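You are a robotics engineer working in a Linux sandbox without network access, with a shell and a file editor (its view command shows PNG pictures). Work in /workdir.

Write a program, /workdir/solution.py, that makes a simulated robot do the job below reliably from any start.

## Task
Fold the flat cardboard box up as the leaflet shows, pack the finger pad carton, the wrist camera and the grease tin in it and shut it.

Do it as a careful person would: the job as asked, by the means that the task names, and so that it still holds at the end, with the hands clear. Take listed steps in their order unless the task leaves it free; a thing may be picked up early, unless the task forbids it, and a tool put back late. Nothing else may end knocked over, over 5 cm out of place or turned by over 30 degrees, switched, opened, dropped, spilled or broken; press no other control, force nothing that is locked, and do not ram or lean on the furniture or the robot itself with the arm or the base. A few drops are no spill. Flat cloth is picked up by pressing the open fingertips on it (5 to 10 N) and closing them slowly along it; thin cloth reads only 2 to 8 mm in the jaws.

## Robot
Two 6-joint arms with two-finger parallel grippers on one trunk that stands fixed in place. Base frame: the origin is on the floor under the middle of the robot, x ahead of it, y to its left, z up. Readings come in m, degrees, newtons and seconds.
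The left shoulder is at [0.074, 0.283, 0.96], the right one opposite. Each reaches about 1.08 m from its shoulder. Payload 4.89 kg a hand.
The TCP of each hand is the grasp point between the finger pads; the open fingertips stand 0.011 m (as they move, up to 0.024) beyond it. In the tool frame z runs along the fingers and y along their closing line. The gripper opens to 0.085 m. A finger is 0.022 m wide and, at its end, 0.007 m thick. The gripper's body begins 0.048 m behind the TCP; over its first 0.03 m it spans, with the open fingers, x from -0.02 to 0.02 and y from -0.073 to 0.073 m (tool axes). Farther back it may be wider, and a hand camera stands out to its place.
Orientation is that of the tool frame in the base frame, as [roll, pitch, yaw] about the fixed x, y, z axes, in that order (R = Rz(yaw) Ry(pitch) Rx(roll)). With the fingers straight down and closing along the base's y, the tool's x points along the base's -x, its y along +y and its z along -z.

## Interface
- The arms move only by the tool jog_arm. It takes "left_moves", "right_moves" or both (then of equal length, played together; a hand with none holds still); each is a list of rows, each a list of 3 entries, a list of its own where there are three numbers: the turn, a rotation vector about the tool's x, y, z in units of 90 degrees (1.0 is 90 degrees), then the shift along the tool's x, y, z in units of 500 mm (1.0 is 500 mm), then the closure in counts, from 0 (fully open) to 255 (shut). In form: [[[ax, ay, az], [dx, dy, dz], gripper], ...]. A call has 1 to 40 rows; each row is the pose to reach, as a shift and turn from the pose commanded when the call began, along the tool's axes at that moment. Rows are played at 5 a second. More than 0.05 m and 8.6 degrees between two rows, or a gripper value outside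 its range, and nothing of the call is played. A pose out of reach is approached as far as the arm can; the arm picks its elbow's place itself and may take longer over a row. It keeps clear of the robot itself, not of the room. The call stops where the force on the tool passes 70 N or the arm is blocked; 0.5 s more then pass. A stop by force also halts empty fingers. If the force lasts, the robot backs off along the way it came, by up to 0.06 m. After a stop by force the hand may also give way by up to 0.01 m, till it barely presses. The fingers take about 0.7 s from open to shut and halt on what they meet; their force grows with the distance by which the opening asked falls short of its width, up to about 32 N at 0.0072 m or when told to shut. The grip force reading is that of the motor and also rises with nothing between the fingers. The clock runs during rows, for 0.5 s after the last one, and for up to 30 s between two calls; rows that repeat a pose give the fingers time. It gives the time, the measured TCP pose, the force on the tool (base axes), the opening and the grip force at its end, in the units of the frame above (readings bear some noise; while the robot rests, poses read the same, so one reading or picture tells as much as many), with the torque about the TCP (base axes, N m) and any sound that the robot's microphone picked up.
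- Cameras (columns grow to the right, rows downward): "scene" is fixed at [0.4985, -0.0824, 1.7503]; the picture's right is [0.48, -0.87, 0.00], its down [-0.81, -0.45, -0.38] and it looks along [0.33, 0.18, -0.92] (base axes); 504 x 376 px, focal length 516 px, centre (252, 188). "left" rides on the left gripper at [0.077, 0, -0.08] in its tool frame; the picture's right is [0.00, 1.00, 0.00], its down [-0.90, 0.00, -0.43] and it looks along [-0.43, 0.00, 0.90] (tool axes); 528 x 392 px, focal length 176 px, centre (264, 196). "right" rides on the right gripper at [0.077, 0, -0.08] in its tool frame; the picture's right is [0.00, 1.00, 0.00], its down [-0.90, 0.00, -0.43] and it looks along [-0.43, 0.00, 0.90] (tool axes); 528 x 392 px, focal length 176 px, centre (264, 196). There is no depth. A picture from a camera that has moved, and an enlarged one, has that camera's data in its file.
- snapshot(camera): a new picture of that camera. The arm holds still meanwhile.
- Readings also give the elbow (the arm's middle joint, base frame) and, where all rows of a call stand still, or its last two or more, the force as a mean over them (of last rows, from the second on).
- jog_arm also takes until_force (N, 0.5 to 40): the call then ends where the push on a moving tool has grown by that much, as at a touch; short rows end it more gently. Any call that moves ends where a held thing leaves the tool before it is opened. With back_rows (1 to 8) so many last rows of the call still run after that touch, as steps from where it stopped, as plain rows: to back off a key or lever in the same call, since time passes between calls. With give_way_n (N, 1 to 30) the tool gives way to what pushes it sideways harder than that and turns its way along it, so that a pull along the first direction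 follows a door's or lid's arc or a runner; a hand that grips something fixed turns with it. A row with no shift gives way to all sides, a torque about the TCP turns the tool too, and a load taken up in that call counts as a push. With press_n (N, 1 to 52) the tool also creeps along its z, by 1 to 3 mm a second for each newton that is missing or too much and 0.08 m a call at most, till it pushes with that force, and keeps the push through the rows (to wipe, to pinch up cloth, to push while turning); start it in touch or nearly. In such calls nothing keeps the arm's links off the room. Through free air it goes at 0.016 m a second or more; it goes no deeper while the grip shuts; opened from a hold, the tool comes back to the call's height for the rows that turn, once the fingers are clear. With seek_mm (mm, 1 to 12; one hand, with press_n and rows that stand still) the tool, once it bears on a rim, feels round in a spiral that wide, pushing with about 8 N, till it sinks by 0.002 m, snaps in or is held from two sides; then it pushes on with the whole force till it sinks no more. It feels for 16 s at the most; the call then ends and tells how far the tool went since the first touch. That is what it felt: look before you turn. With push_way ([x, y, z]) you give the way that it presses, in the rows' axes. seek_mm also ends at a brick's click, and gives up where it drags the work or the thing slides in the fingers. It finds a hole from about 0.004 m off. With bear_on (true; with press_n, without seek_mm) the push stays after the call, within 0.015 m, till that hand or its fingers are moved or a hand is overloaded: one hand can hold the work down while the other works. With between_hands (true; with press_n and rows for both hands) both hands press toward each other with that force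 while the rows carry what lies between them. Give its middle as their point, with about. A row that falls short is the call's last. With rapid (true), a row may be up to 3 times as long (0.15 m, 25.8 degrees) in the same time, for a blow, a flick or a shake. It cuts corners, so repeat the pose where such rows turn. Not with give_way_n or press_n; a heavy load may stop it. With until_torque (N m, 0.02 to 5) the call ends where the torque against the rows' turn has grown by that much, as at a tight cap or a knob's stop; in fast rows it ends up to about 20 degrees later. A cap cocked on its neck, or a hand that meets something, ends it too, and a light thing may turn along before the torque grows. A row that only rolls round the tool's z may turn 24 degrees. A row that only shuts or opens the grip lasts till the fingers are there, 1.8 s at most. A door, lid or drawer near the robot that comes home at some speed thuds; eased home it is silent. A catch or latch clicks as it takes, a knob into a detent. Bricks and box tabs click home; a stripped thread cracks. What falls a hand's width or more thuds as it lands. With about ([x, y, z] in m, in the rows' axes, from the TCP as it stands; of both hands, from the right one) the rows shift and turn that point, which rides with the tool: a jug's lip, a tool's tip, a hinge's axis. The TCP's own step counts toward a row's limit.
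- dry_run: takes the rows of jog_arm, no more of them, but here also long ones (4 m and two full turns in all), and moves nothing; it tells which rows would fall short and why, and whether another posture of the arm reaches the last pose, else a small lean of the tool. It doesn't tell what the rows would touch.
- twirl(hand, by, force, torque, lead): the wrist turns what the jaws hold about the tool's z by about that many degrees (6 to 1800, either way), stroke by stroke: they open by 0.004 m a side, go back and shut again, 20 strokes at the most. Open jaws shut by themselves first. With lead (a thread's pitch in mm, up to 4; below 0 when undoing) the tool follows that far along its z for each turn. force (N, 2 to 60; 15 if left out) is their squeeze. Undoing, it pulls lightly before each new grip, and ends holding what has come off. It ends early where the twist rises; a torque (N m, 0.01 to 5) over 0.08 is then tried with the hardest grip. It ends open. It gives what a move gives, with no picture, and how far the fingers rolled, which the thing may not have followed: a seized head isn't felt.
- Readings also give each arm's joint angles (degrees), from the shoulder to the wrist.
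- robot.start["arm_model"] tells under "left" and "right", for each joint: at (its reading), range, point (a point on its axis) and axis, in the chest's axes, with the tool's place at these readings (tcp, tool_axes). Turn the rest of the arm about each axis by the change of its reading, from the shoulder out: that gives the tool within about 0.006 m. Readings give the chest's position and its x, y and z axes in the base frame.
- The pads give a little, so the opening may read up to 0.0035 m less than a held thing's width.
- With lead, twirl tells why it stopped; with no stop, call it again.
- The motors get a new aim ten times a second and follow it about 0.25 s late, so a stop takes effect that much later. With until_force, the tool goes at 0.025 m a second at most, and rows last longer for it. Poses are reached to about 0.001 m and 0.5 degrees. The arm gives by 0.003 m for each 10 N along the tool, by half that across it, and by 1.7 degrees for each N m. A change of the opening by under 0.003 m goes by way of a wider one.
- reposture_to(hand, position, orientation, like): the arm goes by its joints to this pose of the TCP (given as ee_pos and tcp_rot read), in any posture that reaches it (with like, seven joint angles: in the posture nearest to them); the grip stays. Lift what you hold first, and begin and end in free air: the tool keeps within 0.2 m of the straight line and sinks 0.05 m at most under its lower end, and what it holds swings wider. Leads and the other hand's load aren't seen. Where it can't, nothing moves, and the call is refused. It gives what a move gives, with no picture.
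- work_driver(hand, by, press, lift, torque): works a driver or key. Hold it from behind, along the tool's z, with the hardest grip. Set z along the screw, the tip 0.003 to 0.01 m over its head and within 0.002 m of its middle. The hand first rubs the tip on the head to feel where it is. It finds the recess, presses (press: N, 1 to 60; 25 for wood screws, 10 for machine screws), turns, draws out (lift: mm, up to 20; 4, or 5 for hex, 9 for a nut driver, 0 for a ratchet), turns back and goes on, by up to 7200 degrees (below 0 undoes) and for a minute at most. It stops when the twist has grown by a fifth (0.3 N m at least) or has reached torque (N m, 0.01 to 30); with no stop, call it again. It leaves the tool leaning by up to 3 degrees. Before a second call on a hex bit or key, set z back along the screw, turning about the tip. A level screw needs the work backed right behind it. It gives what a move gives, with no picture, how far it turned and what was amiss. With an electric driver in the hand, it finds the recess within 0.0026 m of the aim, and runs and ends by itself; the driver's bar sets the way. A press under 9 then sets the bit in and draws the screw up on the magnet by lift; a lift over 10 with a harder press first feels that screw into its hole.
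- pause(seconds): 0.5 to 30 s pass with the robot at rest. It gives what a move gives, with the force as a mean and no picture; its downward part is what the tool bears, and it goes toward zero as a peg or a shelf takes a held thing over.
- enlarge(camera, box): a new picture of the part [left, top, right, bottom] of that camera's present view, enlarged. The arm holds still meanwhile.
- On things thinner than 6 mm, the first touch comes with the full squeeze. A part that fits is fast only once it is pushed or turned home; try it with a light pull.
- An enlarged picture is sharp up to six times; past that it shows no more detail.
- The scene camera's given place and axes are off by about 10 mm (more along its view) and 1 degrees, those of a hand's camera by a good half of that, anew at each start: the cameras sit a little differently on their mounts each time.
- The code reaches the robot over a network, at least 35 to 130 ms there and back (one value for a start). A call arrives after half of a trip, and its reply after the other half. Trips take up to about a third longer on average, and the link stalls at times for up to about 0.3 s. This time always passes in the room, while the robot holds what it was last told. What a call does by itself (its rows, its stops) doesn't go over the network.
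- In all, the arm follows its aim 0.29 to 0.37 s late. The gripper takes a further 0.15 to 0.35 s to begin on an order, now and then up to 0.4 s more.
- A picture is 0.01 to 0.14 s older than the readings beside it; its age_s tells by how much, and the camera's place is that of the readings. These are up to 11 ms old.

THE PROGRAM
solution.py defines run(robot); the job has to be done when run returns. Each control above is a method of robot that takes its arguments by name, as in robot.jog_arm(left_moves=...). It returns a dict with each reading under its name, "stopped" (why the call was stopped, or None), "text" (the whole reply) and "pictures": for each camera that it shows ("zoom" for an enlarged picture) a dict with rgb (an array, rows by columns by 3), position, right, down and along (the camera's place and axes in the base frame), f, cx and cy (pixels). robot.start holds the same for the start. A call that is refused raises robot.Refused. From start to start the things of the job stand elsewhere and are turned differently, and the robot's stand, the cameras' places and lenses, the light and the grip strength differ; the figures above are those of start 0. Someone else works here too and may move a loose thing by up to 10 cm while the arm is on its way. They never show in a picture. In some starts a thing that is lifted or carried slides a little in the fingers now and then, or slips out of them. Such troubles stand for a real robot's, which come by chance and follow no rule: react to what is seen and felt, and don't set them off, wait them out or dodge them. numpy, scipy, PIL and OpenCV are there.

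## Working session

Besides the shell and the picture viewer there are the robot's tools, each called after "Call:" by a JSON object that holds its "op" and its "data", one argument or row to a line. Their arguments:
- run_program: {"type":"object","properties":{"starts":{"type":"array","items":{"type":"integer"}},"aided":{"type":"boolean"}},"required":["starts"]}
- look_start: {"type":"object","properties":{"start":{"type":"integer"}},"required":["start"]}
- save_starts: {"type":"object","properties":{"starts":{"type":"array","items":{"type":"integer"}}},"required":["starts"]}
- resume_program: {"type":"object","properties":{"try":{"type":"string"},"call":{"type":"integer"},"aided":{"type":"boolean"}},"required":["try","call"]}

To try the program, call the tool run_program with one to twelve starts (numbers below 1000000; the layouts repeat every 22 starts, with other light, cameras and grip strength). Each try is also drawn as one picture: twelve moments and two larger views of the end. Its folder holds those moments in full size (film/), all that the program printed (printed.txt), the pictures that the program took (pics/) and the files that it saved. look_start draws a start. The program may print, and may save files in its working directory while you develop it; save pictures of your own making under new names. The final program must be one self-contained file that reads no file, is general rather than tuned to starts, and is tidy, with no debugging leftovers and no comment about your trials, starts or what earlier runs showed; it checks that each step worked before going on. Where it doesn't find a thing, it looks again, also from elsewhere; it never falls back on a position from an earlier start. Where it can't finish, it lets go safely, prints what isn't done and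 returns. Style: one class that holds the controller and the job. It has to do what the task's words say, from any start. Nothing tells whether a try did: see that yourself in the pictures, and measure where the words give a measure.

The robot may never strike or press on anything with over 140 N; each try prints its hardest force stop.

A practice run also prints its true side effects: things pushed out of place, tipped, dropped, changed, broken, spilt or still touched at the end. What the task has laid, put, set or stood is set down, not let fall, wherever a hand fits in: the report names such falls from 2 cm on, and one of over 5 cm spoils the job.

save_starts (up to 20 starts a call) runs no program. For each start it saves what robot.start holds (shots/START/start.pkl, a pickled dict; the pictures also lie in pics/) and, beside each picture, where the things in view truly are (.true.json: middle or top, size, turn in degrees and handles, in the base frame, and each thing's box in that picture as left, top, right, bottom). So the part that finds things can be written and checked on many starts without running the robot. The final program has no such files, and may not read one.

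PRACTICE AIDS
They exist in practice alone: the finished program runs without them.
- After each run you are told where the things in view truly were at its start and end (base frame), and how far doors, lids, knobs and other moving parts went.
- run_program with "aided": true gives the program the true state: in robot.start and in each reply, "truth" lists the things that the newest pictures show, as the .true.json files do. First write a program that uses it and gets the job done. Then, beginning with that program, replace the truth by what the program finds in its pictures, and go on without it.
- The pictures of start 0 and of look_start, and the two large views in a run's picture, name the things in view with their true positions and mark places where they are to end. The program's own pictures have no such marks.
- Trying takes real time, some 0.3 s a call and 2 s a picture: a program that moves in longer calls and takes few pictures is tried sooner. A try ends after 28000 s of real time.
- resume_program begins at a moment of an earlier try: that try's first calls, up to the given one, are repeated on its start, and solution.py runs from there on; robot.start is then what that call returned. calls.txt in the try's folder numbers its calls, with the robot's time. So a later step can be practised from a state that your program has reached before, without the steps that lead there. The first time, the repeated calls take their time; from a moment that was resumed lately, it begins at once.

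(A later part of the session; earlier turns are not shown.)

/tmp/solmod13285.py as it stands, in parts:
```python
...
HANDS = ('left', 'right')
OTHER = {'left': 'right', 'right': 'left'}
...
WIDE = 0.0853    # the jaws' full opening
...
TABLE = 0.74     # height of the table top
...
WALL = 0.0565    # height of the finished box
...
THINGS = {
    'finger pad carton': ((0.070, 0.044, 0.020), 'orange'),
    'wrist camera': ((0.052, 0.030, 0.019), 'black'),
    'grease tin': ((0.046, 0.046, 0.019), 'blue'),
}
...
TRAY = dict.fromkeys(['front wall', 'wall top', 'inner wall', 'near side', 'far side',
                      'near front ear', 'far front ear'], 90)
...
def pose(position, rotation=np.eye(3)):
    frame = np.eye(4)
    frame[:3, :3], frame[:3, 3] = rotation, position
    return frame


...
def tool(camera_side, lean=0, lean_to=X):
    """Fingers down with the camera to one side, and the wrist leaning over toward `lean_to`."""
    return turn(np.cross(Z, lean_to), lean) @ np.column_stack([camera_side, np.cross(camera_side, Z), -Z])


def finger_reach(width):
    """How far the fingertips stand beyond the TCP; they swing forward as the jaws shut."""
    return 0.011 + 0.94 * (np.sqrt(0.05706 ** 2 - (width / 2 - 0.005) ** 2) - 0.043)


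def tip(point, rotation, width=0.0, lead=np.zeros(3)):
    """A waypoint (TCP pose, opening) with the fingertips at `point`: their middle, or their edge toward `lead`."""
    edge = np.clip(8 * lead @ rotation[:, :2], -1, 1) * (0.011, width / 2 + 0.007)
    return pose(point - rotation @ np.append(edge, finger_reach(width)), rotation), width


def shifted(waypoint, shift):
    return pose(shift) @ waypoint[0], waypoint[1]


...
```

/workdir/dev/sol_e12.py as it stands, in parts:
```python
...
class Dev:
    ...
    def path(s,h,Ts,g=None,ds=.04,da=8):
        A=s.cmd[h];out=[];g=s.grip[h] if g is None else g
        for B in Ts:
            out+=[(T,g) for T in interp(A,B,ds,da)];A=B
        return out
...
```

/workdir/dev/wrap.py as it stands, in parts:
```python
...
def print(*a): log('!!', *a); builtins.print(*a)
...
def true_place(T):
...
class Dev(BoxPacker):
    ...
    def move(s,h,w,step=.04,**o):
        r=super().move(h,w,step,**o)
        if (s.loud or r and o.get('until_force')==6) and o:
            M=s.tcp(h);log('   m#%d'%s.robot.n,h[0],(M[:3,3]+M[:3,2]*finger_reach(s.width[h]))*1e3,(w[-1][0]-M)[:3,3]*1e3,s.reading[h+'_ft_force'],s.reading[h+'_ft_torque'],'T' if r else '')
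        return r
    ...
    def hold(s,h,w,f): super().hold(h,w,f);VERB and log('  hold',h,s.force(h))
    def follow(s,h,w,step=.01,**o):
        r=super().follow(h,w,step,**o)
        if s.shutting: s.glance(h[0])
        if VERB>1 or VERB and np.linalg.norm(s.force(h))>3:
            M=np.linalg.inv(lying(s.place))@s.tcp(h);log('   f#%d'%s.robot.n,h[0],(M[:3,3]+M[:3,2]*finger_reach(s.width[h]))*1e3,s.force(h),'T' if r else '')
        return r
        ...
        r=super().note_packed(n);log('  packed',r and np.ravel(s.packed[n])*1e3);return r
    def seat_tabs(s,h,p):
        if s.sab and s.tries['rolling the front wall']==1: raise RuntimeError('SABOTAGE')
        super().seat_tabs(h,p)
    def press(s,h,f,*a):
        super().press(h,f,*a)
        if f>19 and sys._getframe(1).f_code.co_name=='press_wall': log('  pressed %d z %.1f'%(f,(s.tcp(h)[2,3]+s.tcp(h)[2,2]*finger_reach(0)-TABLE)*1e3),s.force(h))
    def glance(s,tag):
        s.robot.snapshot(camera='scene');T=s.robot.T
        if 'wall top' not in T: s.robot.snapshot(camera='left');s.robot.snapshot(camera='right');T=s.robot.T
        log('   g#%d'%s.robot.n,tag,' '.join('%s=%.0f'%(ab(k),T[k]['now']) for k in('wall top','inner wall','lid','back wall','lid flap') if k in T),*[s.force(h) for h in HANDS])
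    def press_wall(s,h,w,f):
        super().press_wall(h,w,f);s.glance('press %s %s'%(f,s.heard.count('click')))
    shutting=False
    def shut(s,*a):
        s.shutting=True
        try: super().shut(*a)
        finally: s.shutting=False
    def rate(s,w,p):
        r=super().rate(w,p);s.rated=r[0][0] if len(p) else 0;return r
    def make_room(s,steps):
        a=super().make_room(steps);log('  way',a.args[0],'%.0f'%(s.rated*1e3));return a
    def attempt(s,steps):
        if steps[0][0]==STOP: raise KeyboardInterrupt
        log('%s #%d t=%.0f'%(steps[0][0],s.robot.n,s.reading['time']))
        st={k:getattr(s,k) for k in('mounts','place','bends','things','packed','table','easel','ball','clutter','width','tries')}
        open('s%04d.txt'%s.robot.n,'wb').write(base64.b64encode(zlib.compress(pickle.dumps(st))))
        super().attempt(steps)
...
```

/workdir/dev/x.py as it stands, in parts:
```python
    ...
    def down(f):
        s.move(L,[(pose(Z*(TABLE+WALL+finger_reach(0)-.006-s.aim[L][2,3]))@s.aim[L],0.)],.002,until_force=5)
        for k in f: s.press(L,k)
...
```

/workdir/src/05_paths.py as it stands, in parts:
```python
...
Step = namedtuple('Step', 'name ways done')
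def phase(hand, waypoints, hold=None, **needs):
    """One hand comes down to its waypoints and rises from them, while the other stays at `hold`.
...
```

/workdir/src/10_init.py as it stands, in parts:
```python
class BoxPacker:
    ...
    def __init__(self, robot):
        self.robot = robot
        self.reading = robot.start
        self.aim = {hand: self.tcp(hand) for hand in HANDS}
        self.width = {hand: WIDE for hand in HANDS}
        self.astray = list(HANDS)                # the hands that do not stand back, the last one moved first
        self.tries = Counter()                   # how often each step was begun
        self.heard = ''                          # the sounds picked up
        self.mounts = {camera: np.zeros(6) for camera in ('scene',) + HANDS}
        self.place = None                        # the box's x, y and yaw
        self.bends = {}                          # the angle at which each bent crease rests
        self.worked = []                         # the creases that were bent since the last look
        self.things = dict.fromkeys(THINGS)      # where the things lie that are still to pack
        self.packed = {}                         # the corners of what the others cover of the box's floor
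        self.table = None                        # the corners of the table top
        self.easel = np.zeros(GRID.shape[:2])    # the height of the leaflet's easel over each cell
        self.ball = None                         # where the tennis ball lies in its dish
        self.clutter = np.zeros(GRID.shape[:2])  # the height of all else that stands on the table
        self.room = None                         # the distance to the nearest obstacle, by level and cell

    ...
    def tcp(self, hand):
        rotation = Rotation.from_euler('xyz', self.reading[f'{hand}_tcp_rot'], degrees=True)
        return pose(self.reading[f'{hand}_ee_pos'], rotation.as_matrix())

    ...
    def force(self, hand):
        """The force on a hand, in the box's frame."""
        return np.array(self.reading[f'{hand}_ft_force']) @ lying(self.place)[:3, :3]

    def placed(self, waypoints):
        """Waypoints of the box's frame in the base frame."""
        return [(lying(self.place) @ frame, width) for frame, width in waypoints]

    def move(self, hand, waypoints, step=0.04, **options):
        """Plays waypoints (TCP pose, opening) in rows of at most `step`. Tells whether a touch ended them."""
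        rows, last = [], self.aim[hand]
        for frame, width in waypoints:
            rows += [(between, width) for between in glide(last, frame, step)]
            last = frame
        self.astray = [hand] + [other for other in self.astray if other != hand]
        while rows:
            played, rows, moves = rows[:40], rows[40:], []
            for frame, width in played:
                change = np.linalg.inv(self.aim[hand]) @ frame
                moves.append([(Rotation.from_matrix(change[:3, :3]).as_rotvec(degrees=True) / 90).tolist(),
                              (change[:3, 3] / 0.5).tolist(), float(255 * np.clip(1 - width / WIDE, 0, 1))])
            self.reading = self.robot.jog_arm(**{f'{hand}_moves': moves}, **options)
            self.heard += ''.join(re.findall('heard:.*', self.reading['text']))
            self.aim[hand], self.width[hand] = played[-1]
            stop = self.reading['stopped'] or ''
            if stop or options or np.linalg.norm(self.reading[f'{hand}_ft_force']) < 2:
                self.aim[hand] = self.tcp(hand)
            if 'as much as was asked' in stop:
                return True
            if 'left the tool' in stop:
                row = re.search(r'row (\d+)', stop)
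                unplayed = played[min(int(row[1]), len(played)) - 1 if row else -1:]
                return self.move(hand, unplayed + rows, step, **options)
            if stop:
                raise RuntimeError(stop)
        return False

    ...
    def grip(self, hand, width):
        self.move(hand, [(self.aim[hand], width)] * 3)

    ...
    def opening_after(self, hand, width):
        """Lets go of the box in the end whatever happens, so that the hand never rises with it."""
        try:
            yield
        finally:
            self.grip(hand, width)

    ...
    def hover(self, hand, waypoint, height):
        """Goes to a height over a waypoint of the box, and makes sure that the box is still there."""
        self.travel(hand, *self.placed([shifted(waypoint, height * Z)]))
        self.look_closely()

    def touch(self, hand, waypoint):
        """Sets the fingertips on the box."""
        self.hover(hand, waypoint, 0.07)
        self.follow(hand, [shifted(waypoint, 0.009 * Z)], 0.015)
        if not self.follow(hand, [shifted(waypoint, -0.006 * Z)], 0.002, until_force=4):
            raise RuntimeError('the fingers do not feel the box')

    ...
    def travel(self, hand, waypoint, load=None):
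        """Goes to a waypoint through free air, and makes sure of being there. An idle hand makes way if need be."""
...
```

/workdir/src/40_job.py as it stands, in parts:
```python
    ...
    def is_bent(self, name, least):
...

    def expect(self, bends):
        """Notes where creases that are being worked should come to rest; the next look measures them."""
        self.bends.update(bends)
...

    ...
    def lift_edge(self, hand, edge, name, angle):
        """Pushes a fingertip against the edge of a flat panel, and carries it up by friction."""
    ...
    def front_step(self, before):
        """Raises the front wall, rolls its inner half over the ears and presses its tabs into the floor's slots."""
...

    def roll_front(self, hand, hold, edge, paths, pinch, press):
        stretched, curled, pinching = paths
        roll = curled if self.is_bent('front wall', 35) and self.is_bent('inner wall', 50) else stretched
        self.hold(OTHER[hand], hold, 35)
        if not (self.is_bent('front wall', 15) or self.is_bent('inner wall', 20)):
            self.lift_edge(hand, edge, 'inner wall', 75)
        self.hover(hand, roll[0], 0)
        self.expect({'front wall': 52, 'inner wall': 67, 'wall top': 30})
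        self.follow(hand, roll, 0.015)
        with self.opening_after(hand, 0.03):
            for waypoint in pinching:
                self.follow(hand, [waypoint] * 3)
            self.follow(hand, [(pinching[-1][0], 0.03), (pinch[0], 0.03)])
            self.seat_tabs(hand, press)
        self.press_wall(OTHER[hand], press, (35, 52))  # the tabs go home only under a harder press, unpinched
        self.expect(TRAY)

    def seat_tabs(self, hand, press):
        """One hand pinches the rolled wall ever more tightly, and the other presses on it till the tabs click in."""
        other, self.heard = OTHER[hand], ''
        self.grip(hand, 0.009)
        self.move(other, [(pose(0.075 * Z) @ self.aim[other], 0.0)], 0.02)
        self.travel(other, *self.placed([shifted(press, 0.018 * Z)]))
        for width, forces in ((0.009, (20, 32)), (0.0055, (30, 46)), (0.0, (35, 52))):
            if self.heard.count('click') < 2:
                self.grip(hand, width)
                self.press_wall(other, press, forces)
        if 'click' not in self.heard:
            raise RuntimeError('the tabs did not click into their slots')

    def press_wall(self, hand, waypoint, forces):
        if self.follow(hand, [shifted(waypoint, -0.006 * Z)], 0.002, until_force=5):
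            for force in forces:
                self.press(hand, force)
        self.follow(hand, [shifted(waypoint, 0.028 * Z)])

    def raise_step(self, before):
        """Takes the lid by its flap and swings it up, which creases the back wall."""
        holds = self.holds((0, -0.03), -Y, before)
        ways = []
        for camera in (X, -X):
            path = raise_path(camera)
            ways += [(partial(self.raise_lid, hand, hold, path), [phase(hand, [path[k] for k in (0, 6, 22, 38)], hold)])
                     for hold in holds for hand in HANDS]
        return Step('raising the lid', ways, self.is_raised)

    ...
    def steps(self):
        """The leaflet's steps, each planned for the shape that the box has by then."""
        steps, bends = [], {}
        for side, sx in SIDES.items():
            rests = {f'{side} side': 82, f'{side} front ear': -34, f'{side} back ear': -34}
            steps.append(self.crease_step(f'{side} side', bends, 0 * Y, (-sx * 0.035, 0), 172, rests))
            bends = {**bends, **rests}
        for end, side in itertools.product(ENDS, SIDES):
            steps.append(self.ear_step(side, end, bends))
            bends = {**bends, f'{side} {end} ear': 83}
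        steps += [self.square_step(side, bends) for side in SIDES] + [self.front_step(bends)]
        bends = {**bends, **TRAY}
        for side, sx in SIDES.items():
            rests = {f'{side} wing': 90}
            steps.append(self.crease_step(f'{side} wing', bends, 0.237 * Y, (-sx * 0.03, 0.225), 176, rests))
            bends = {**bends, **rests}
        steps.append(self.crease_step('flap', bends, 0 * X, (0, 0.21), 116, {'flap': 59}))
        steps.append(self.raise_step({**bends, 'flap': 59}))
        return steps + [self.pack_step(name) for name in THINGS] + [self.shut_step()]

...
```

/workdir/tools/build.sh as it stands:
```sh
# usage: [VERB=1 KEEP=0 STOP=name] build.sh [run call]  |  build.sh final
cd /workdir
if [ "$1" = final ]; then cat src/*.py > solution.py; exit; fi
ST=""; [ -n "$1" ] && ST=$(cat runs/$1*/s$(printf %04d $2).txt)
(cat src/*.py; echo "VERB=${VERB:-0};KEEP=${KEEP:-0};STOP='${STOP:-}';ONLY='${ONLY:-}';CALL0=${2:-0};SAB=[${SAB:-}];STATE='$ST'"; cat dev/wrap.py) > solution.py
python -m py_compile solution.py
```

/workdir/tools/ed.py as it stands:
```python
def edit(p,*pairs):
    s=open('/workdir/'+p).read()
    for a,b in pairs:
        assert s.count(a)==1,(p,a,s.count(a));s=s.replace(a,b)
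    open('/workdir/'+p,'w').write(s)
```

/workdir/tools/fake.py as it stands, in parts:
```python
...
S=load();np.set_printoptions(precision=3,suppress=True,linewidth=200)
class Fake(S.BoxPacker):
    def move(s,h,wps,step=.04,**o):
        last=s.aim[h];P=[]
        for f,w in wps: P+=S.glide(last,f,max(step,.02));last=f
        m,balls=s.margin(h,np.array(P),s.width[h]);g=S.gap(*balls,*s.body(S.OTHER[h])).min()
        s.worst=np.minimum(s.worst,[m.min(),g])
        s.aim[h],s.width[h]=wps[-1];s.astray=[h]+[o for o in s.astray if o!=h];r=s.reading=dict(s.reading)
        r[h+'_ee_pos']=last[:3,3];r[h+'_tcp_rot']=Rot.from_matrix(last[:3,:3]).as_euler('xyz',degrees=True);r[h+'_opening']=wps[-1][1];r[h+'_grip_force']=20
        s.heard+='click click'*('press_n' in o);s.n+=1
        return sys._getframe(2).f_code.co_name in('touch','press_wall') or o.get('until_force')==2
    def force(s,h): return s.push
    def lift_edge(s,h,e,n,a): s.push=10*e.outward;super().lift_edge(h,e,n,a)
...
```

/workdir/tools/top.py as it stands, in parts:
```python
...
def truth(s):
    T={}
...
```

```bash
cd /workdir && for s in 224 284 267; do echo == $s; sed -n '/^rolling/,$p' runs/043_start$s/log.txt | grep "look\|g#" | grep -v press | grep "wt" | cut -c1-130 | tr -s ' '; done; grep -h "drag\|carry\|!!" runs/043_start223/log.txt runs/043_start268/log.txt
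```

```text
== 224
 look #303 0.99 [-0.6 -0.1 -0.1] ns=90(90) nfe=90(90) wt=93(90) iw=87(90) fw=90(90) 
 look #413 0.97 [-0.3 -0.5 0.2] flap=47(48) lid=12(12) wt=88(90) bw=23(22) iw=91(90) 
 g#516 r wt=88 iw=91 lid=11 bw=22 lf=47 [ 0.4 -0.2 -0.5] [-0. 0.1 0.2]
 g#518 r wt=88 iw=91 lid=11 bw=22 lf=47 [0. 0.6 0.2] [-0. 0.4 2. ]
 g#526 l wt=88 iw=91 lid=11 lf=65 [0.3 0.8 1.2] [ 0.2 -1.7 10.5]
 g#529 l wt=86 iw=93 lid=53 bw=90 lf=47 [-0.1 1.4 1.4] [ 0.7 -1.5 10.3]
 g#531 r wt=86 iw=93 lid=53 bw=90 lf=47 [0.2 1.1 0.7] [-0.2 -0.1 -0.2]
 g#533 l wt=86 iw=93 lid=62 bw=90 lf=47 [0.1 1.1 1.4] [-0. -0.8 0.6]
 g#535 r wt=86 iw=93 lid=62 bw=90 lf=47 [-0.1 1.2 1.6] [ 0.9 -0.7 0.7]
 g#537 r wt=86 iw=93 lid=63 bw=90 lf=47 [-1. 1.3 1.2] [-0.4 -1.5 0.3]
 g#539 r wt=86 iw=93 lid=63 bw=90 lf=47 [0.1 1. 1.7] [0.3 0.2 0.4]
 g#541 r wt=86 iw=93 lid=64 bw=90 lf=95 [0.8 1.4 1.4] [ 0.4 -1.6 0.2]
 g#543 l wt=86 iw=93 lid=79 bw=88 lf=104 [-0.6 2.2 4.1] [-1.6 -2.6 0. ]
 g#545 r wt=86 iw=93 lid=80 bw=88 lf=94 [0. 1.1 3.5] [ 0.2 -0.3 0.1]
 g#547 r wt=86 iw=93 lid=93 bw=88 lf=87 [-0.2 0.8 -0.8] [ 0.3 -1. 0.6]
 look #554 0.98 [-0.6 -0. -0.2] fbe=90(82) wt=86(90) lid=93(90) bw=88(87) nbe=90(78) flap=87(79) iw=93(90) fs=89(90) 
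== 284
 look #295 0.95 [ 0.1 1.1 -0.2] ns=90(90) nfe=90(90) wt=93(90) iw=86(90) fw=90(90) 
 look #406 0.96 [-0.4 0.8 -0.2] flap=47(48) lid=12(11) wt=87(90) bw=21(21) iw=92(90) 
 g#491 r wt=87 iw=92 lid=11 bw=20 lf=47 [-0.3 -0.3 -0.3] [0.2 0.5 0.2]
 g#493 r wt=87 iw=92 lid=11 bw=20 lf=47 [-0.6 0.2 0.9] [ 0.2 -0.1 1.1]
 g#501 l wt=87 iw=92 lid=11 lf=60 [-0.1 1.4 0.7] [ 0.5 -2.5 9.3]
 g#504 l wt=85 iw=94 lid=52 bw=90 lf=47 [1.2 0.5 0.6] [-0. -4. 10.5]
 g#506 r wt=84 iw=95 lid=52 bw=90 lf=47 [0.6 0.6 1.6] [-0.1 0.5 0.3]
 g#508 l wt=84 iw=95 lid=61 bw=90 lf=47 [0.2 0.5 2. ] [0.7 0.6 0.3]
 g#510 r wt=84 iw=95 lid=61 bw=90 lf=47 [-0.9 0.7 2.1] [-0.1 0.6 -0.8]
 g#512 r wt=84 iw=95 lid=63 bw=90 lf=47 [-0.7 1.4 1.1] [-0.2 -2.7 0. ]
 g#514 r wt=84 iw=95 lid=63 bw=90 lf=47 [-0.4 -0.7 0.9] [ 0.6 -0.6 -0.1]
 g#516 r wt=84 iw=95 lid=64 bw=90 lf=91 [-0.5 1.4 1.6] [-1.3 -3.2 0.1]
 g#518 l wt=84 iw=95 lid=80 bw=88 lf=100 [1. 2.6 4.3] [ 0.3 -2.2 0.7]
 g#520 r wt=84 iw=95 lid=80 bw=88 lf=94 [-0.5 0.5 2.4] [-0.5 -0.1 0.1]
 g#522 r wt=84 iw=95 lid=93 bw=88 lf=87 [-0.3 -0.4 -0.2] [0.2 0.5 1.9]
 look #529 0.95 [ 0.5 0.7 -0.1] fbe=90(81) bw=88(87) wt=84(90) lid=93(90) nbe=90(76) flap=87(86) iw=95(90) 
== 267
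 look #296 0.99 MOVED [ 6.5 -0.6 -1. ] [ 0.8 -0.8 0.1] ns=90(90) nfe=90(90) wt=93(90) fs=90(90) iw=86(90) fw=90(90) 
 look #407 0.98 [ 0.7 -1.4 0.1] flap=47(48) lid=11(10) bw=24(24) wt=91(90) iw=89(90) 
 g#509 r wt=91 iw=89 lid=11 bw=23 lf=47 [-0.1 0. 0.5] [0.7 0.4 0.2]
 g#511 r wt=91 iw=89 lid=11 bw=23 lf=47 [-0.3 -0.5 -0.1] [-0.5 -0.8 0.1]
 g#519 l wt=90 iw=89 lid=11 lf=61 [-0.1 0.8 0.4] [-1.2 -1.5 10.5]
 g#522 l wt=90 iw=89 lid=52 bw=90 lf=46 [0.7 2.4 0.6] [ 0.5 -2.9 10.2]
 g#524 r wt=90 iw=89 lid=52 bw=90 lf=46 [0.1 1.2 1.5] [ 0.8 -0.2 -0.3]
 g#526 l wt=90 iw=89 lid=61 bw=90 lf=46 [ 0.7 -0.4 2.2] [-0.1 0.1 -0.7]
 g#528 r wt=90 iw=89 lid=61 bw=90 lf=46 [0.5 0.5 2.6] [-0.2 0.9 0. ]
 g#530 r wt=90 iw=90 lid=62 bw=90 lf=46 [-0.2 0.7 0.3] [ 0.9 -2.2 0.6]
 g#532 r wt=90 iw=90 lid=62 bw=90 lf=46 [1.8 0.3 1.4] [ 0.9 -0.2 0.2]
 g#534 r wt=90 iw=90 lid=63 bw=90 lf=91 [0. 1.1 2.9] [ 0.3 -2. 0.4]
 g#536 l wt=90 iw=90 lid=79 bw=88 lf=103 [-0.8 3.3 4. ] [ 2.1 -1.8 0.3]
 g#538 r wt=90 iw=90 lid=80 bw=88 lf=94 [-0.4 1.7 2. ] [ 0.4 -0.8 0.1]
 g#540 r wt=89 iw=90 lid=92 bw=88 lf=87 [-0.2 0.1 -0.9] [-0.4 -0.2 1.8]
 look #547 0.99 [ 0.6 -0.8 -0.2] fbe=90(83) bw=88(87) nbe=90(88) lid=92(90) wt=89(90) flap=87(80) iw=90(90) 
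  carry right lean 23 span 70 [-43.  36.] None
  carry right lean 0 span 30 [48. 44.] None
  carry right lean 39 span 46 [ -97.5 -289.5] None
  carry right lean 0 span 46 [ 48. -28.] None
!! The box is folded, packed and shut.
  carry right lean 31 span 70 [  49.7 -181. ] None
  carry right lean 0 span 44 [-40.  36.] None
  carry right lean 0 span 30 [48. 44.] None
!! packing the wrist camera: the wrist camera is not between the fingers
  carry right lean 0 span 30 [48. 44.] None
  carry right lean 0 span 46 [ 48. -28.] None
!! The box is folded, packed and shut.
```

```bash
cd /workdir && grep -ho "heard: [^']*" runs/0[34]*/log.txt | sort | uniq -c; grep -n "heard" src/*.py tools/fake.py dev/wrap.py | cut -c1-170; python - <<'E'
import sys;sys.path.insert(0,'tools')
from ed import edit
edit('src/10_init.py',("""        self.heard = ''                          # the sounds picked up
""","""        self.clicks = 0                          # the clicks heard since the front wall was last raised
"""),("""            self.heard += ''.join(re.findall('heard:.*', self.reading['text']))
""","""            self.clicks += ''.join(re.findall('heard:.*', self.reading['text'])).count('click')
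"""),("""        self.things = dict.fromkeys(THINGS)      # where""","""        self.seated = False                      # whether the front wall's tabs are all the way down
        self.things = dict.fromkeys(THINGS)      # where"""))
s=open('src/40_job.py').read()
a=s.index("    def roll_front(");b=s.index("    def raise_step(")
s=s[:a]+'''    def roll_front(self, hand, hold, edge, paths, pinch, press):
        if self.is_bent('front wall', 85) and self.tries['rolling the front wall'] > 2:
            self.expect(TRAY)  # the wall does not spring back, so its tabs went in unheard
            return
        stretched, curled, pinching = paths
        roll = curled if self.is_bent('front wall', 35) and self.is_bent('inner wall', 50) else stretched
        self.hold(OTHER[hand], hold, 35)
        if not (self.is_bent('front wall', 15) or self.is_bent('inner wall', 20)):
            self.lift_edge(hand, edge, 'inner wall', 75)
        self.hover(hand, roll[0], 0)
        self.expect({'front wall': 52, 'inner wall': 67, 'wall top': 30})
        self.clicks = 0
        self.follow(hand, roll, 0.015)
        try:
            with self.opening_after(hand, 0.03):
                for waypoint in pinching:
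                    self.follow(hand, [waypoint] * 3)
                self.follow(hand, [(pinching[-1][0], 0.03), (pinch[0], 0.03)])
                self.click_tabs(hand, press)
        finally:
            if self.clicks:
                self.expect(TRAY)

    def click_tabs(self, hand, press):
        """One hand pinches the rolled wall ever more tightly, and the other presses on it till the tabs click in."""
        other = OTHER[hand]
        self.grip(hand, 0.009)
        self.move(other, [(pose(0.075 * Z) @ self.aim[other], 0.0)], 0.02)
        self.travel(other, *self.placed([shifted(press, 0.018 * Z)]))
        for width, depth in ((0.009, 0.013), (0.0055, 0.015), (0.0, 0.016)):
            if self.clicks < 2:
                self.grip(hand, width)
                if self.follow(other, [shifted(press, -0.006 * Z)], 0.002, until_force=5):
                    self.bear_down(other, depth)
                self.follow(other, [shifted(press, 0.028 * Z)])
        if not self.clicks:
            raise RuntimeError('the tabs did not click into their slots')

    def bear_down(self, hand, depth):
        """Presses by aiming `depth` lower than the arm can go, so that a finger that slips off does not get far."""
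        self.move(hand, [(pose(-depth * Z) @ self.aim[hand], self.width[hand])] * 4, 0.002)

    def seat_step(self):
        """Presses squarely on the locked front wall, since its tabs click before they are all the way down."""
        presses = [tip((0, -0.0833, WALL), tool(camera, lean, X)) for lean in (0, 8, -8) for camera in (Y, -Y)]
        ways = [(partial(self.seat, hand, press), [phase(hand, [press])]) for press in presses for hand in HANDS]
        title = 'pressing the front wall home'
        return Step(title, ways, lambda: self.seated or self.tries[title] > 2)

    def seat(self, hand, press):
        self.touch(hand, press)
        self.bear_down(hand, 0.016)
        self.seated = self.force(hand)[2] > 40

'''+s[b:]
s=s.replace("+ [self.front_step(bends)]\n","+ [self.front_step(bends), self.seat_step()]\n")
open('src/40_job.py','w').write(s)
edit('dev/wrap.py',('''    def press_wall(s,h,w,f):
        super().press_wall(h,w,f);s.glance('press %s %s'%(f,s.heard.count('click')))
''','''    def bear_down(s,h,d):
        z=lambda:(s.tcp(h)[2,3]+s.tcp(h)[2,2]*finger_reach(0)-TABLE)*1e3
        a=z();super().bear_down(h,d);s.glance('bear %s %d z %.1f %.1f lean %d clicks %d'%(h[0],d*1e3,a,z(),np.degrees(np.arccos(-s.tcp(h)[2,2])),s.clicks))
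'''),("        if s.shutting: s.glance(h[0])\n",""),("def seat_tabs(s,h,p):","def click_tabs(s,h,p):"),("super().seat_tabs(h,p)","super().click_tabs(h,p)"),("'width','tries')}","'width','tries','seated')}"))
edit('tools/fake.py',("s.heard+='click click'*('press_n' in o)","s.clicks+=2*(sys._getframe(1).f_code.co_name=='bear_down')"),("('touch','press_wall')","('touch','click_tabs')"),("def force(s,h): return s.push","def force(s,h): return s.push+50*S.Z"))
E
awk 'length>120' src/*.py; export OMP_NUM_THREADS=1 OPENBLAS_NUM_THREADS=1; python tools/fake.py 13 0 2 > /tmp/o1 2>&1 & python tools/fake.py 19 3 18 > /tmp/o2 2>&1; wait; cat /tmp/o1 /tmp/o2
```

```text
     41 heard: click, click
src/10_init.py:11:        self.heard = ''                          # the sounds picked up
src/10_init.py:55:            self.heard += ''.join(re.findall('heard:.*', self.reading['text']))
src/40_job.py:145:        other, self.heard = OTHER[hand], ''
src/40_job.py:150:            if self.heard.count('click') < 2:
src/40_job.py:153:        if 'click' not in self.heard:
tools/fake.py:14:        s.heard+='click click'*('press_n' in o);s.n+=1
dev/wrap.py:118:        super().press_wall(h,w,f);s.glance('press %s %s'%(f,s.heard.count('click')))
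13 [slide lNone [-2 14  0]] fns:r17 ffs:l17 fnfe:r18 fffe:r18 fnbe:l18 ffbe:l18 sns:r18 sfs:r18 rfw:r18 pfwh:l18 fnw:l18 ffw:l18 ff:l18 rl:l18 pfpc:f18 (r 0 44 [-40  36]) pwc:w18 (r 0 30 [48 44]) pgt:g18 (r 0 46 [ 48 -28]) sl:l18 347 46s
0 fns:r17 [slide ln [-8  0  0]] ffs:l17 fnfe:r18 fffe:l18 fnbe:l18 ffbe:l18 sns:r18 sfs:l18 rfw:r18 pfwh:l18 fnw:r18 ffw:l18 ff:l18 rl:l18 pfpc:f18 (l 23 44 [-40  43]) pwc:w18 DRAG (r 29 [-140.    0.    0.]) pwc:w18 (r 0 30 [48 44]) pgt:g18 (r 0 46 [ 48 -28]) sl:l18 357 58s
2 fns:r17 [slide rn [-14  -6  -8]] ffs:l17 fnfe:r18 fffe:r18 fnbe:l18 ffbe:l18 sns:r18 sfs:l18 rfw:r18 pfwh:l18 fnw:r18 ffw:l18 ff:l18 rl:l18 pfpc:f18 (r 0 44 [-40  36]) pwc:w18 DRAG (r 42 [-232.   62.    0.]) pwc:w18 (r 0 30 [48 44]) pgt:g18 (r 0 46 [ 48 -28]) sl:l18 358 53s
19 fns:l18 [slide ln [0 8 0]] ffs:l17 fnfe:r18 fffe:r18 fnbe:l18 ffbe:l18 sns:r18 sfs:r18 rfw:r18 pfwh:l18 fnw:l17 ffw:l16 ff:l18 rl:l18 pfpc:f18 (r 0 44 [-40  36]) pwc:w18 (r 0 30 [48 44]) pgt:g18 (r 0 46 [ 48 -28]) sl:l18 346 56s
3 fns:r17 [slide ln [-10  -2  -8]] ffs:l17 fnfe:r18 fffe:l17 fnbe:l18 ffbe:l18 sns:r18 sfs:l18 rfw:r18 pfwh:l18 fnw:r18 ffw:l18 ff:l18 rl:l18 pfpc:f18 (r 23 70 [43 28]) pwc:w18 (r 0 30 [-48  44]) pgt:g18 (r 39 46 [-107 -289]) pgt:g18 (r 0 46 [-48 -28]) sl:l18 366 67s
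18 fns:r17 [slide rn [ -8  -6 -16]] ffs:l17 fnfe:r18 fffe:l18 fnbe:l18 ffbe:l18 sns:r18 sfs:l18 rfw:r18 pfwh:l18 fnw:r18 ffw:l18 ff:l18 rl:l18 pfpc:f18 (l 0 44 [-40  36]) pwc:w17 (r 0 30 [-48 -36]) pgt:g18 (l 39 46 [ 177 -156]) pgt:g18 (l 0 46 [48 36]) sl:l18 366 56s
```

```bash
cd /workdir && python - <<'E'
import sys;sys.path.insert(0,'tools')
from ed import edit
edit('src/40_job.py',('"""Presses by aiming `depth` lower than the arm can go, so that a finger that slips off does not get far."""','"""Presses by aiming `depth` below a touch: the arm gives, and a finger that slips off does not get far."""'))
E
STOP='folding the near wing' sh tools/build.sh 043_start233 240
```

```text
(no output)
```

Call:
{"op": "resume_program", "data": {
  "try": "043_start233",
  "call": 240,
  "aided": true
}}

```text
start 233: the program ran to its end; ended at 1177 s after 252 calls; force stops 1, the hardest at 81 N; side effects: spares mailer front is still touched; spares mailer inner is still touched; picture: runs/044_start233/film.png
truly, at the start (base frame, m): flat cardboard box middle [0.503, -0.334, 0.741], turned 12.0 degrees; finger pad carton middle [0.575, -0.713, 0.75], turned -136.0 degrees; flat cardboard box inside top [0.503, -0.332, 0.743], turned 12.0 degrees; wrist camera middle [0.572, -0.586, 0.749], turned 101.0 degrees; grease tin middle [0.449, -0.6, 0.749], turned 10.0 degrees; flat cardboard box right lid wing middle [0.559, -0.091, 0.741], turned to 0.0 degrees (shut 90.0, open 0.0); flat cardboard box lid middle [0.455, -0.118, 0.741], turned to 0.0 degrees (shut 90.0, open 0.0); flat cardboard box lid flap middle [0.433, -0.017, 0.741], turned to 0.0 degrees (shut 90.0, open 0.0); flat cardboard box right back ear middle [0.594, -0.199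, 0.741], turned to 0.0 degrees (shut 90.0, open 0.0); flat cardboard box left front ear middle [0.412, -0.469, 0.741], turned to -0.0 degrees (shut 90.0, open 0.0); tennis ball middle [0.459, -0.72, 0.777], turned -83.0 degrees; flat cardboard box back wall middle [0.478, -0.223, 0.741], turned to -0.0 degrees (shut 90.0, open 0.0); flat cardboard box inner wall middle [0.54, -0.503, 0.741], turned to -0.0 degrees (shut 90.0, open 0.0); flat cardboard box wall top middle [0.534, -0.474, 0.741], turned to -0.0 degrees (shut 90.0, open 0.0); flat cardboard box front wall middle [0.527, -0.445, 0.741], turned to -0.0 degrees (shut 90.0, open 0.0); odds dish middle [0.459, -0.72, 0.753], turned -83.0 degrees
truly, at the end (base frame, m): flat cardboard box middle [0.455, -0.303, 1.079], turned 8.0 degrees; finger pad carton middle [0.575, -0.713, 0.75], turned -136.0 degrees; flat cardboard box inside top [0.455, -0.302, 1.082], turned 8.0 degrees; wrist camera middle [0.572, -0.586, 0.749], turned 101.0 degrees; grease tin middle [0.449, -0.6, 0.749], turned 10.0 degrees; flat cardboard box left front ear middle [0.404, -0.394, 1.054], turned to 90.0 degrees (shut 90.0, open 0.0); flat cardboard box wall top middle [0.469, -0.401, 1.076], turned to 59.5 degrees (shut 90.0, open 0.0); flat cardboard box inner wall middle [0.467, -0.385, 1.058], turned to 119.9 degrees (shut 90.0, open 0.0); flat cardboard box front wall middle [0.467, -0.388, 1.051], turned to 90.5 degrees (shut 90.0, open 0.0); flat cardboard box left side middle [0.366, -0.331, 1.101], turned to 88.1 degrees (shut 90.0, open 0.0); flat cardboard box lid flap middle [0.416, -0.015, 1.22], turned to -1.2 degrees (shut 90.0, open 0.0); flat cardboard box left back ear middle [0.385, -0.257, 1.152], turned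 to 83.1 degrees (shut 90.0, open 0.0); flat cardboard box lid middle [0.429, -0.11, 1.182], turned to -2.4 degrees (shut 90.0, open 0.0); flat cardboard box left lid wing middle [0.322, -0.121, 1.183], turned to 0.1 degrees (shut 90.0, open 0.0); flat cardboard box right side middle [0.549, -0.305, 1.101], turned to 88.1 degrees (shut 90.0, open 0.0); flat cardboard box back wall middle [0.442, -0.208, 1.14], turned to -10.9 degrees (shut 90.0, open 0.0)
truly, parts that move: flat cardboard box right lid wing turns from 90 (shut) to 0 (open) degrees: 0 at the start, 0 to 0.3 on the way, 0.2 at the end; flat cardboard box lid turns from 90 (shut) to 0 (open) degrees: 0 at the start, -2.4 to 1.4 on the way, -2.4 at the end; flat cardboard box lid flap turns from 90 (shut) to 0 (open) degrees: 0 at the start, -1.3 to 0 on the way, -1.2 at the end; flat cardboard box right back ear turns from 90 (shut) to 0 (open) degrees: 0 at the start, -46.3 to 131.6 on the way, 80.6 at the end; flat cardboard box left front ear turns from 90 (shut) to 0 (open) degrees: -0 at the start, -50.2 to 138.3 on the way, 90 at the end; flat cardboard box back wall turns from 90 (shut) to 0 (open) degrees: -0 at the start, -11.2 to 1.6 on the way, -10.9 at the end; flat cardboard box inner wall turns from 90 (shut) to 0 (open) degrees: -0 at the start, -0 to 126.1 on the way, 119.9 at the end; flat cardboard box wall top turns from 90 (shut) to 0 (open) degrees: -0 at the start, -0 to 61.2 on the way, 59.5 at the end
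rolling the front wall: the box has moved
rolling the front wall: the tabs did not click into their slots
Stopped: the box does not look as it should. Not done: rolling the front wall, pressing the front wall home, folding the near wing, folding the far wing, folding the flap, raising the lid, packing the finger pad carton, packing the wrist camera, packing the grease tin, shutting the lid
```

```bash
cd /workdir; cat runs/044*/log.txt | cut -c1-170
```

```text
rolling the front wall #240 t=571
  way right 18
  close 0.68 [-0.  -0.3 -0.1] moved [ 2.5  0.2 -0.1]
  close 0.74 [-0.8  0.4  0.2] moved [-0.5  0.1 -0. ]
  close 0.29 [-0.9  0.2  0. ] moved [0. 0. 0.]
!! rolling the front wall: the box has moved
  look #271 0.78  [-0.  -0.6  0.2] iw=27(32) fbe=81(82) wt=4(0) ffe=84(86) 
folding the near side #271 t=631
  way left 11
  close 0.76 [-0.4 -0.2  0.2] moved [-0.6  0.3 -0.1]
  close 0.54 [-0.4  0.3  0.2] moved [-0.1  0.5  0. ]
  look #294 0.98  [ 0.3 -0.5  0.2]  
folding the near side #294 t=688
  slide left f [-20.  80.   8.]
  close 0.96 [0.8 0.2 0.3] moved [0.2 0.9 0.1]
  look #309 0.99  [-0.2 -0.7  0.1]  
  way left 17
  close 0.94 [-0.2 -0.2  0.4] moved [-0.2  0.4  0. ]
  close 0.76 [ 1.2 -0.5  0.4] moved [ 1.7  0.2 -0. ]
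  look #337 0.96  [-0.3 -0.8  0.1] nfe=-35(-36) ns=82(81) 
folding the near front ear #337 t=806
  way right 18
  close 0.96 [-0.2 -0.5  0.2] moved [ 0.1  0.3 -0. ]
  close 0.79 [-0.7 -0.   0.1] moved [-0.6 -0.5 -0.1]
  look #361 0.98  [-0.3 -0.9  0.2] nfe=86(83) 
folding the near back ear #361 t=859
  way left 18
  close 0.96 [-0.3  0.9  0.2] moved [-0.6  1.6 -0. ]
  close 0.90 [-0.6  0.7  0.3] moved [-0.2 -0.3  0.1]
  look #384 0.98  [ 0.1 -1.   0.2] ns=73(72) nbe=84(78) 
squaring the near side #384 t=910
  way right 18
  close 0.95 [ 0.3 -0.9  0.2] moved [ 0.2  0.1 -0. ]
  close 0.96 [ 0.5 -0.2  0.1] moved [ 0.   0.5 -0.1]
  look #406 0.97  [ 0.1 -1.   0.2] ns=83(84) 
squaring the far side #406 t=952
  way left 18
  close 0.97 [ 0.1 -0.4 -0. ] moved [-0.3  0.7 -0. ]
  close 0.89 [-0.6 -0.8  0.2] moved [-0.1 -0.2 -0. ]
  look #428 0.97  [ 0.2 -1.1  0.2]  
rolling the front wall #428 t=995
  way right 18
  close 0.96 [ 0.4 -1.   0.2] moved [0.1 0.3 0. ]
  close 0.77 [-0.6 -0.3 -0. ] moved [-0.2 -0.3 -0.2]
   #446 ['row 3 (right hand): the held thing left the tool; the comma']
   #448 ['row 3 (right hand): the held thing left the tool; the comma']
   #450 ['row 3 (right hand): the held thing left the tool; the comma']
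   #454 ['row 3 (right hand): the held thing left the tool; the comma']
   g#463 bear l 13 z 60.9 60.0 lean 19 clicks 0 wt=60 iw=120 lid=-0 bw=-1 [-4.3  3.  20.6] [-0.6 -1.4 -0.4]
   g#468 bear l 15 z 60.5 60.0 lean 19 clicks 0 wt=60 iw=119 lid=-0 bw=-1 [-2.2  3.6 25.1] [-0.1 -1.5  0.7]
   g#473 bear l 16 z 60.4 59.8 lean 19 clicks 0 wt=61 iw=118 lid=-0 bw=-1 [-6.3  4.9 27.1] [ 1.3 -1.7 -0.1]
!! rolling the front wall: the tabs did not click into their slots
   #484 ['the right upper arm leant on something, up to 5 N']
   #488 ['the right upper arm leant on something, up to 5 N']
  look #492 0.08  [64.2 99.  12.4] nfe=90(83) wt=60(30) iw=120(67) fw=90(52) ns=88(83) lid=-2(0) fs=88(84) bw=-11(0) ASTRAY
!! Stopped: the box does not look as it should. Not done: rolling the front wall, pressing the front wall home, folding the near wing, folding the far wing, folding the f
end calls 492 pics 72 time 1177 real 1202 cpu 224 mem 351
```

```bash
cd /workdir && python - <<'E'
import sys;sys.path.insert(0,'tools')
from ed import edit
s=open('src/40_job.py').read()
a=s.index("    def bear_down(");b=s.index("    def seat_step(")
open('src/40_job.py','w').write(s[:a]+s[b:])
edit('src/40_job.py',("            with self.opening_after(hand, 0.03):\n","            with self.opening_after(hand, WIDE):\n"),
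("for width, depth in ((0.009, 0.013), (0.0055, 0.015), (0.0, 0.016)):","for width, forces in ((0.009, (20, 32)), (0.0055, (30, 42)), (0.0, (35, 50))):"),
("                    self.bear_down(other, depth)\n","                    for force in forces:\n                        self.press(other, force)\n"),
("""        self.touch(hand, press)
        self.bear_down(hand, 0.016)
        self.seated = self.force(hand)[2] > 40
""","""        self.hold(hand, press, 30)
        self.press(hand, 50)
        self.seated = self.force(hand)[2] > 42 and self.tcp(hand)[2, 3] < TABLE + press[0][2, 3] + 0.001
"""))
s=open('dev/wrap.py').read()
a=s.index("    def bear_down(");b=s.index("    shutting=False")
open('dev/wrap.py','w').write(s[:a]+s[b:])
edit('dev/wrap.py',("co_name=='press_wall'","co_name in('click_tabs','seat')"),
("        if s.sab and s.tries['rolling the front wall']==1: raise RuntimeError('SABOTAGE')","        if s.sab and s.tries['rolling the front wall']==1: s.grip(h,.009);s.move(OTHER[h],[(pose(.075*Z)@s.aim[OTHER[h]],0.)],.02);raise RuntimeError('SABOTAGE')"))
edit('tools/fake.py',("(sys._getframe(1).f_code.co_name=='bear_down')","('press_n' in o)"))
E
grep -n "def roll_front" -A62 src/40_job.py; cat > /tmp/p.py <<'E'
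import sys;sys.path.insert(0,'/workdir/tools')
from off import *
for n in range(22): print(n,true_place(truth(n))[:2].round(3).tolist(),end=' ')
E
python /tmp/p.py
```

```text
126:    def roll_front(self, hand, hold, edge, paths, pinch, press):
127-        if self.is_bent('front wall', 85) and self.tries['rolling the front wall'] > 2:
128-            self.expect(TRAY)  # the wall does not spring back, so its tabs went in unheard
129-            return
130-        stretched, curled, pinching = paths
131-        roll = curled if self.is_bent('front wall', 35) and self.is_bent('inner wall', 50) else stretched
132-        self.hold(OTHER[hand], hold, 35)
133-        if not (self.is_bent('front wall', 15) or self.is_bent('inner wall', 20)):
134-            self.lift_edge(hand, edge, 'inner wall', 75)
135-        self.hover(hand, roll[0], 0)
136-        self.expect({'front wall': 52, 'inner wall': 67, 'wall top': 30})
137-        self.clicks = 0
138-        self.follow(hand, roll, 0.015)
139-        try:
140-            with self.opening_after(hand, WIDE):
141-                for waypoint in pinching:
142-                    self.follow(hand, [waypoint] * 3)
143-                self.follow(hand, [(pinching[-1][0], 0.03), (pinch[0], 0.03)])
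144-                self.click_tabs(hand, press)
145-        finally:
146-            if self.clicks:
147-                self.expect(TRAY)
148-
149-    def click_tabs(self, hand, press):
150-        """One hand pinches the rolled wall ever more tightly, and the other presses on it till the tabs click in."""
151-        other = OTHER[hand]
152-        self.grip(hand, 0.009)
153-        self.move(other, [(pose(0.075 * Z) @ self.aim[other], 0.0)], 0.02)
154-        self.travel(other, *self.placed([shifted(press, 0.018 * Z)]))
155-        for width, forces in ((0.009, (20, 32)), (0.0055, (30, 42)), (0.0, (35, 50))):
156-            if self.clicks < 2:
157-                self.grip(hand, width)
158-                if self.follow(other, [shifted(press, -0.006 * Z)], 0.002, until_force=5):
159-                    for force in forces:
160-                        self.press(other, force)
161-                self.follow(other, [shifted(press, 0.028 * Z)])
162-        if not self.clicks:
163-            raise RuntimeError('the tabs did not click into their slots')
164-
165-    def seat_step(self):
166-        """Presses squarely on the locked front wall, since its tabs click before they are all the way down."""
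167-        presses = [tip((0, -0.0833, WALL), tool(camera, lean, X)) for lean in (0, 8, -8) for camera in (Y, -Y)]
168-        ways = [(partial(self.seat, hand, press), [phase(hand, [press])]) for press in presses for hand in HANDS]
169-        title = 'pressing the front wall home'
170-        return Step(title, ways, lambda: self.seated or self.tries[title] > 2)
171-
172-    def seat(self, hand, press):
173-        self.hold(hand, press, 30)
174-        self.press(hand, 50)
175-        self.seated = self.force(hand)[2] > 42 and self.tcp(hand)[2, 3] < TABLE + press[0][2, 3] + 0.001
176-
177-    def raise_step(self, before):
178-        """Takes the lid by its flap and swings it up, which creases the back wall."""
179-        holds = self.holds((0, -0.03), -Y, before)
180-        ways = []
181-        for camera in (X, -X):
182-            path = raise_path(camera)
183-            ways += [(partial(self.raise_lid, hand, hold, path), [phase(hand, [path[k] for k in (0, 6, 22, 38)], hold)])
184-                     for hold in holds for hand in HANDS]
185-        return Step('raising the lid', ways, self.is_raised)
186-
187-    def is_raised(self):
188-        return self.lid_angle() > 20
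0 [0.761, 0.127] 1 [0.792, 0.026] 2 [0.758, 0.026] 3 [0.772, 0.081] 4 [0.686, 0.061] 5 [0.64, 0.196] 6 [0.706, -0.008] 7 [0.655, 0.152] 8 [0.647, 0.025] 9 [0.7, 0.063] 10 [0.609, 0.026] 11 [0.599, 0.152] 12 [0.708, 0.013] 13 [0.503, -0.334] 14 [0.677, 0.238] 15 [0.593, 0.117] 16 [0.697, 0.033] 17 [0.655, 0.044] 18 [0.701, 0.275] 19 [0.507, -0.264] 20 [0.761, 0.161] 21 [0.623, 0.107] 
```

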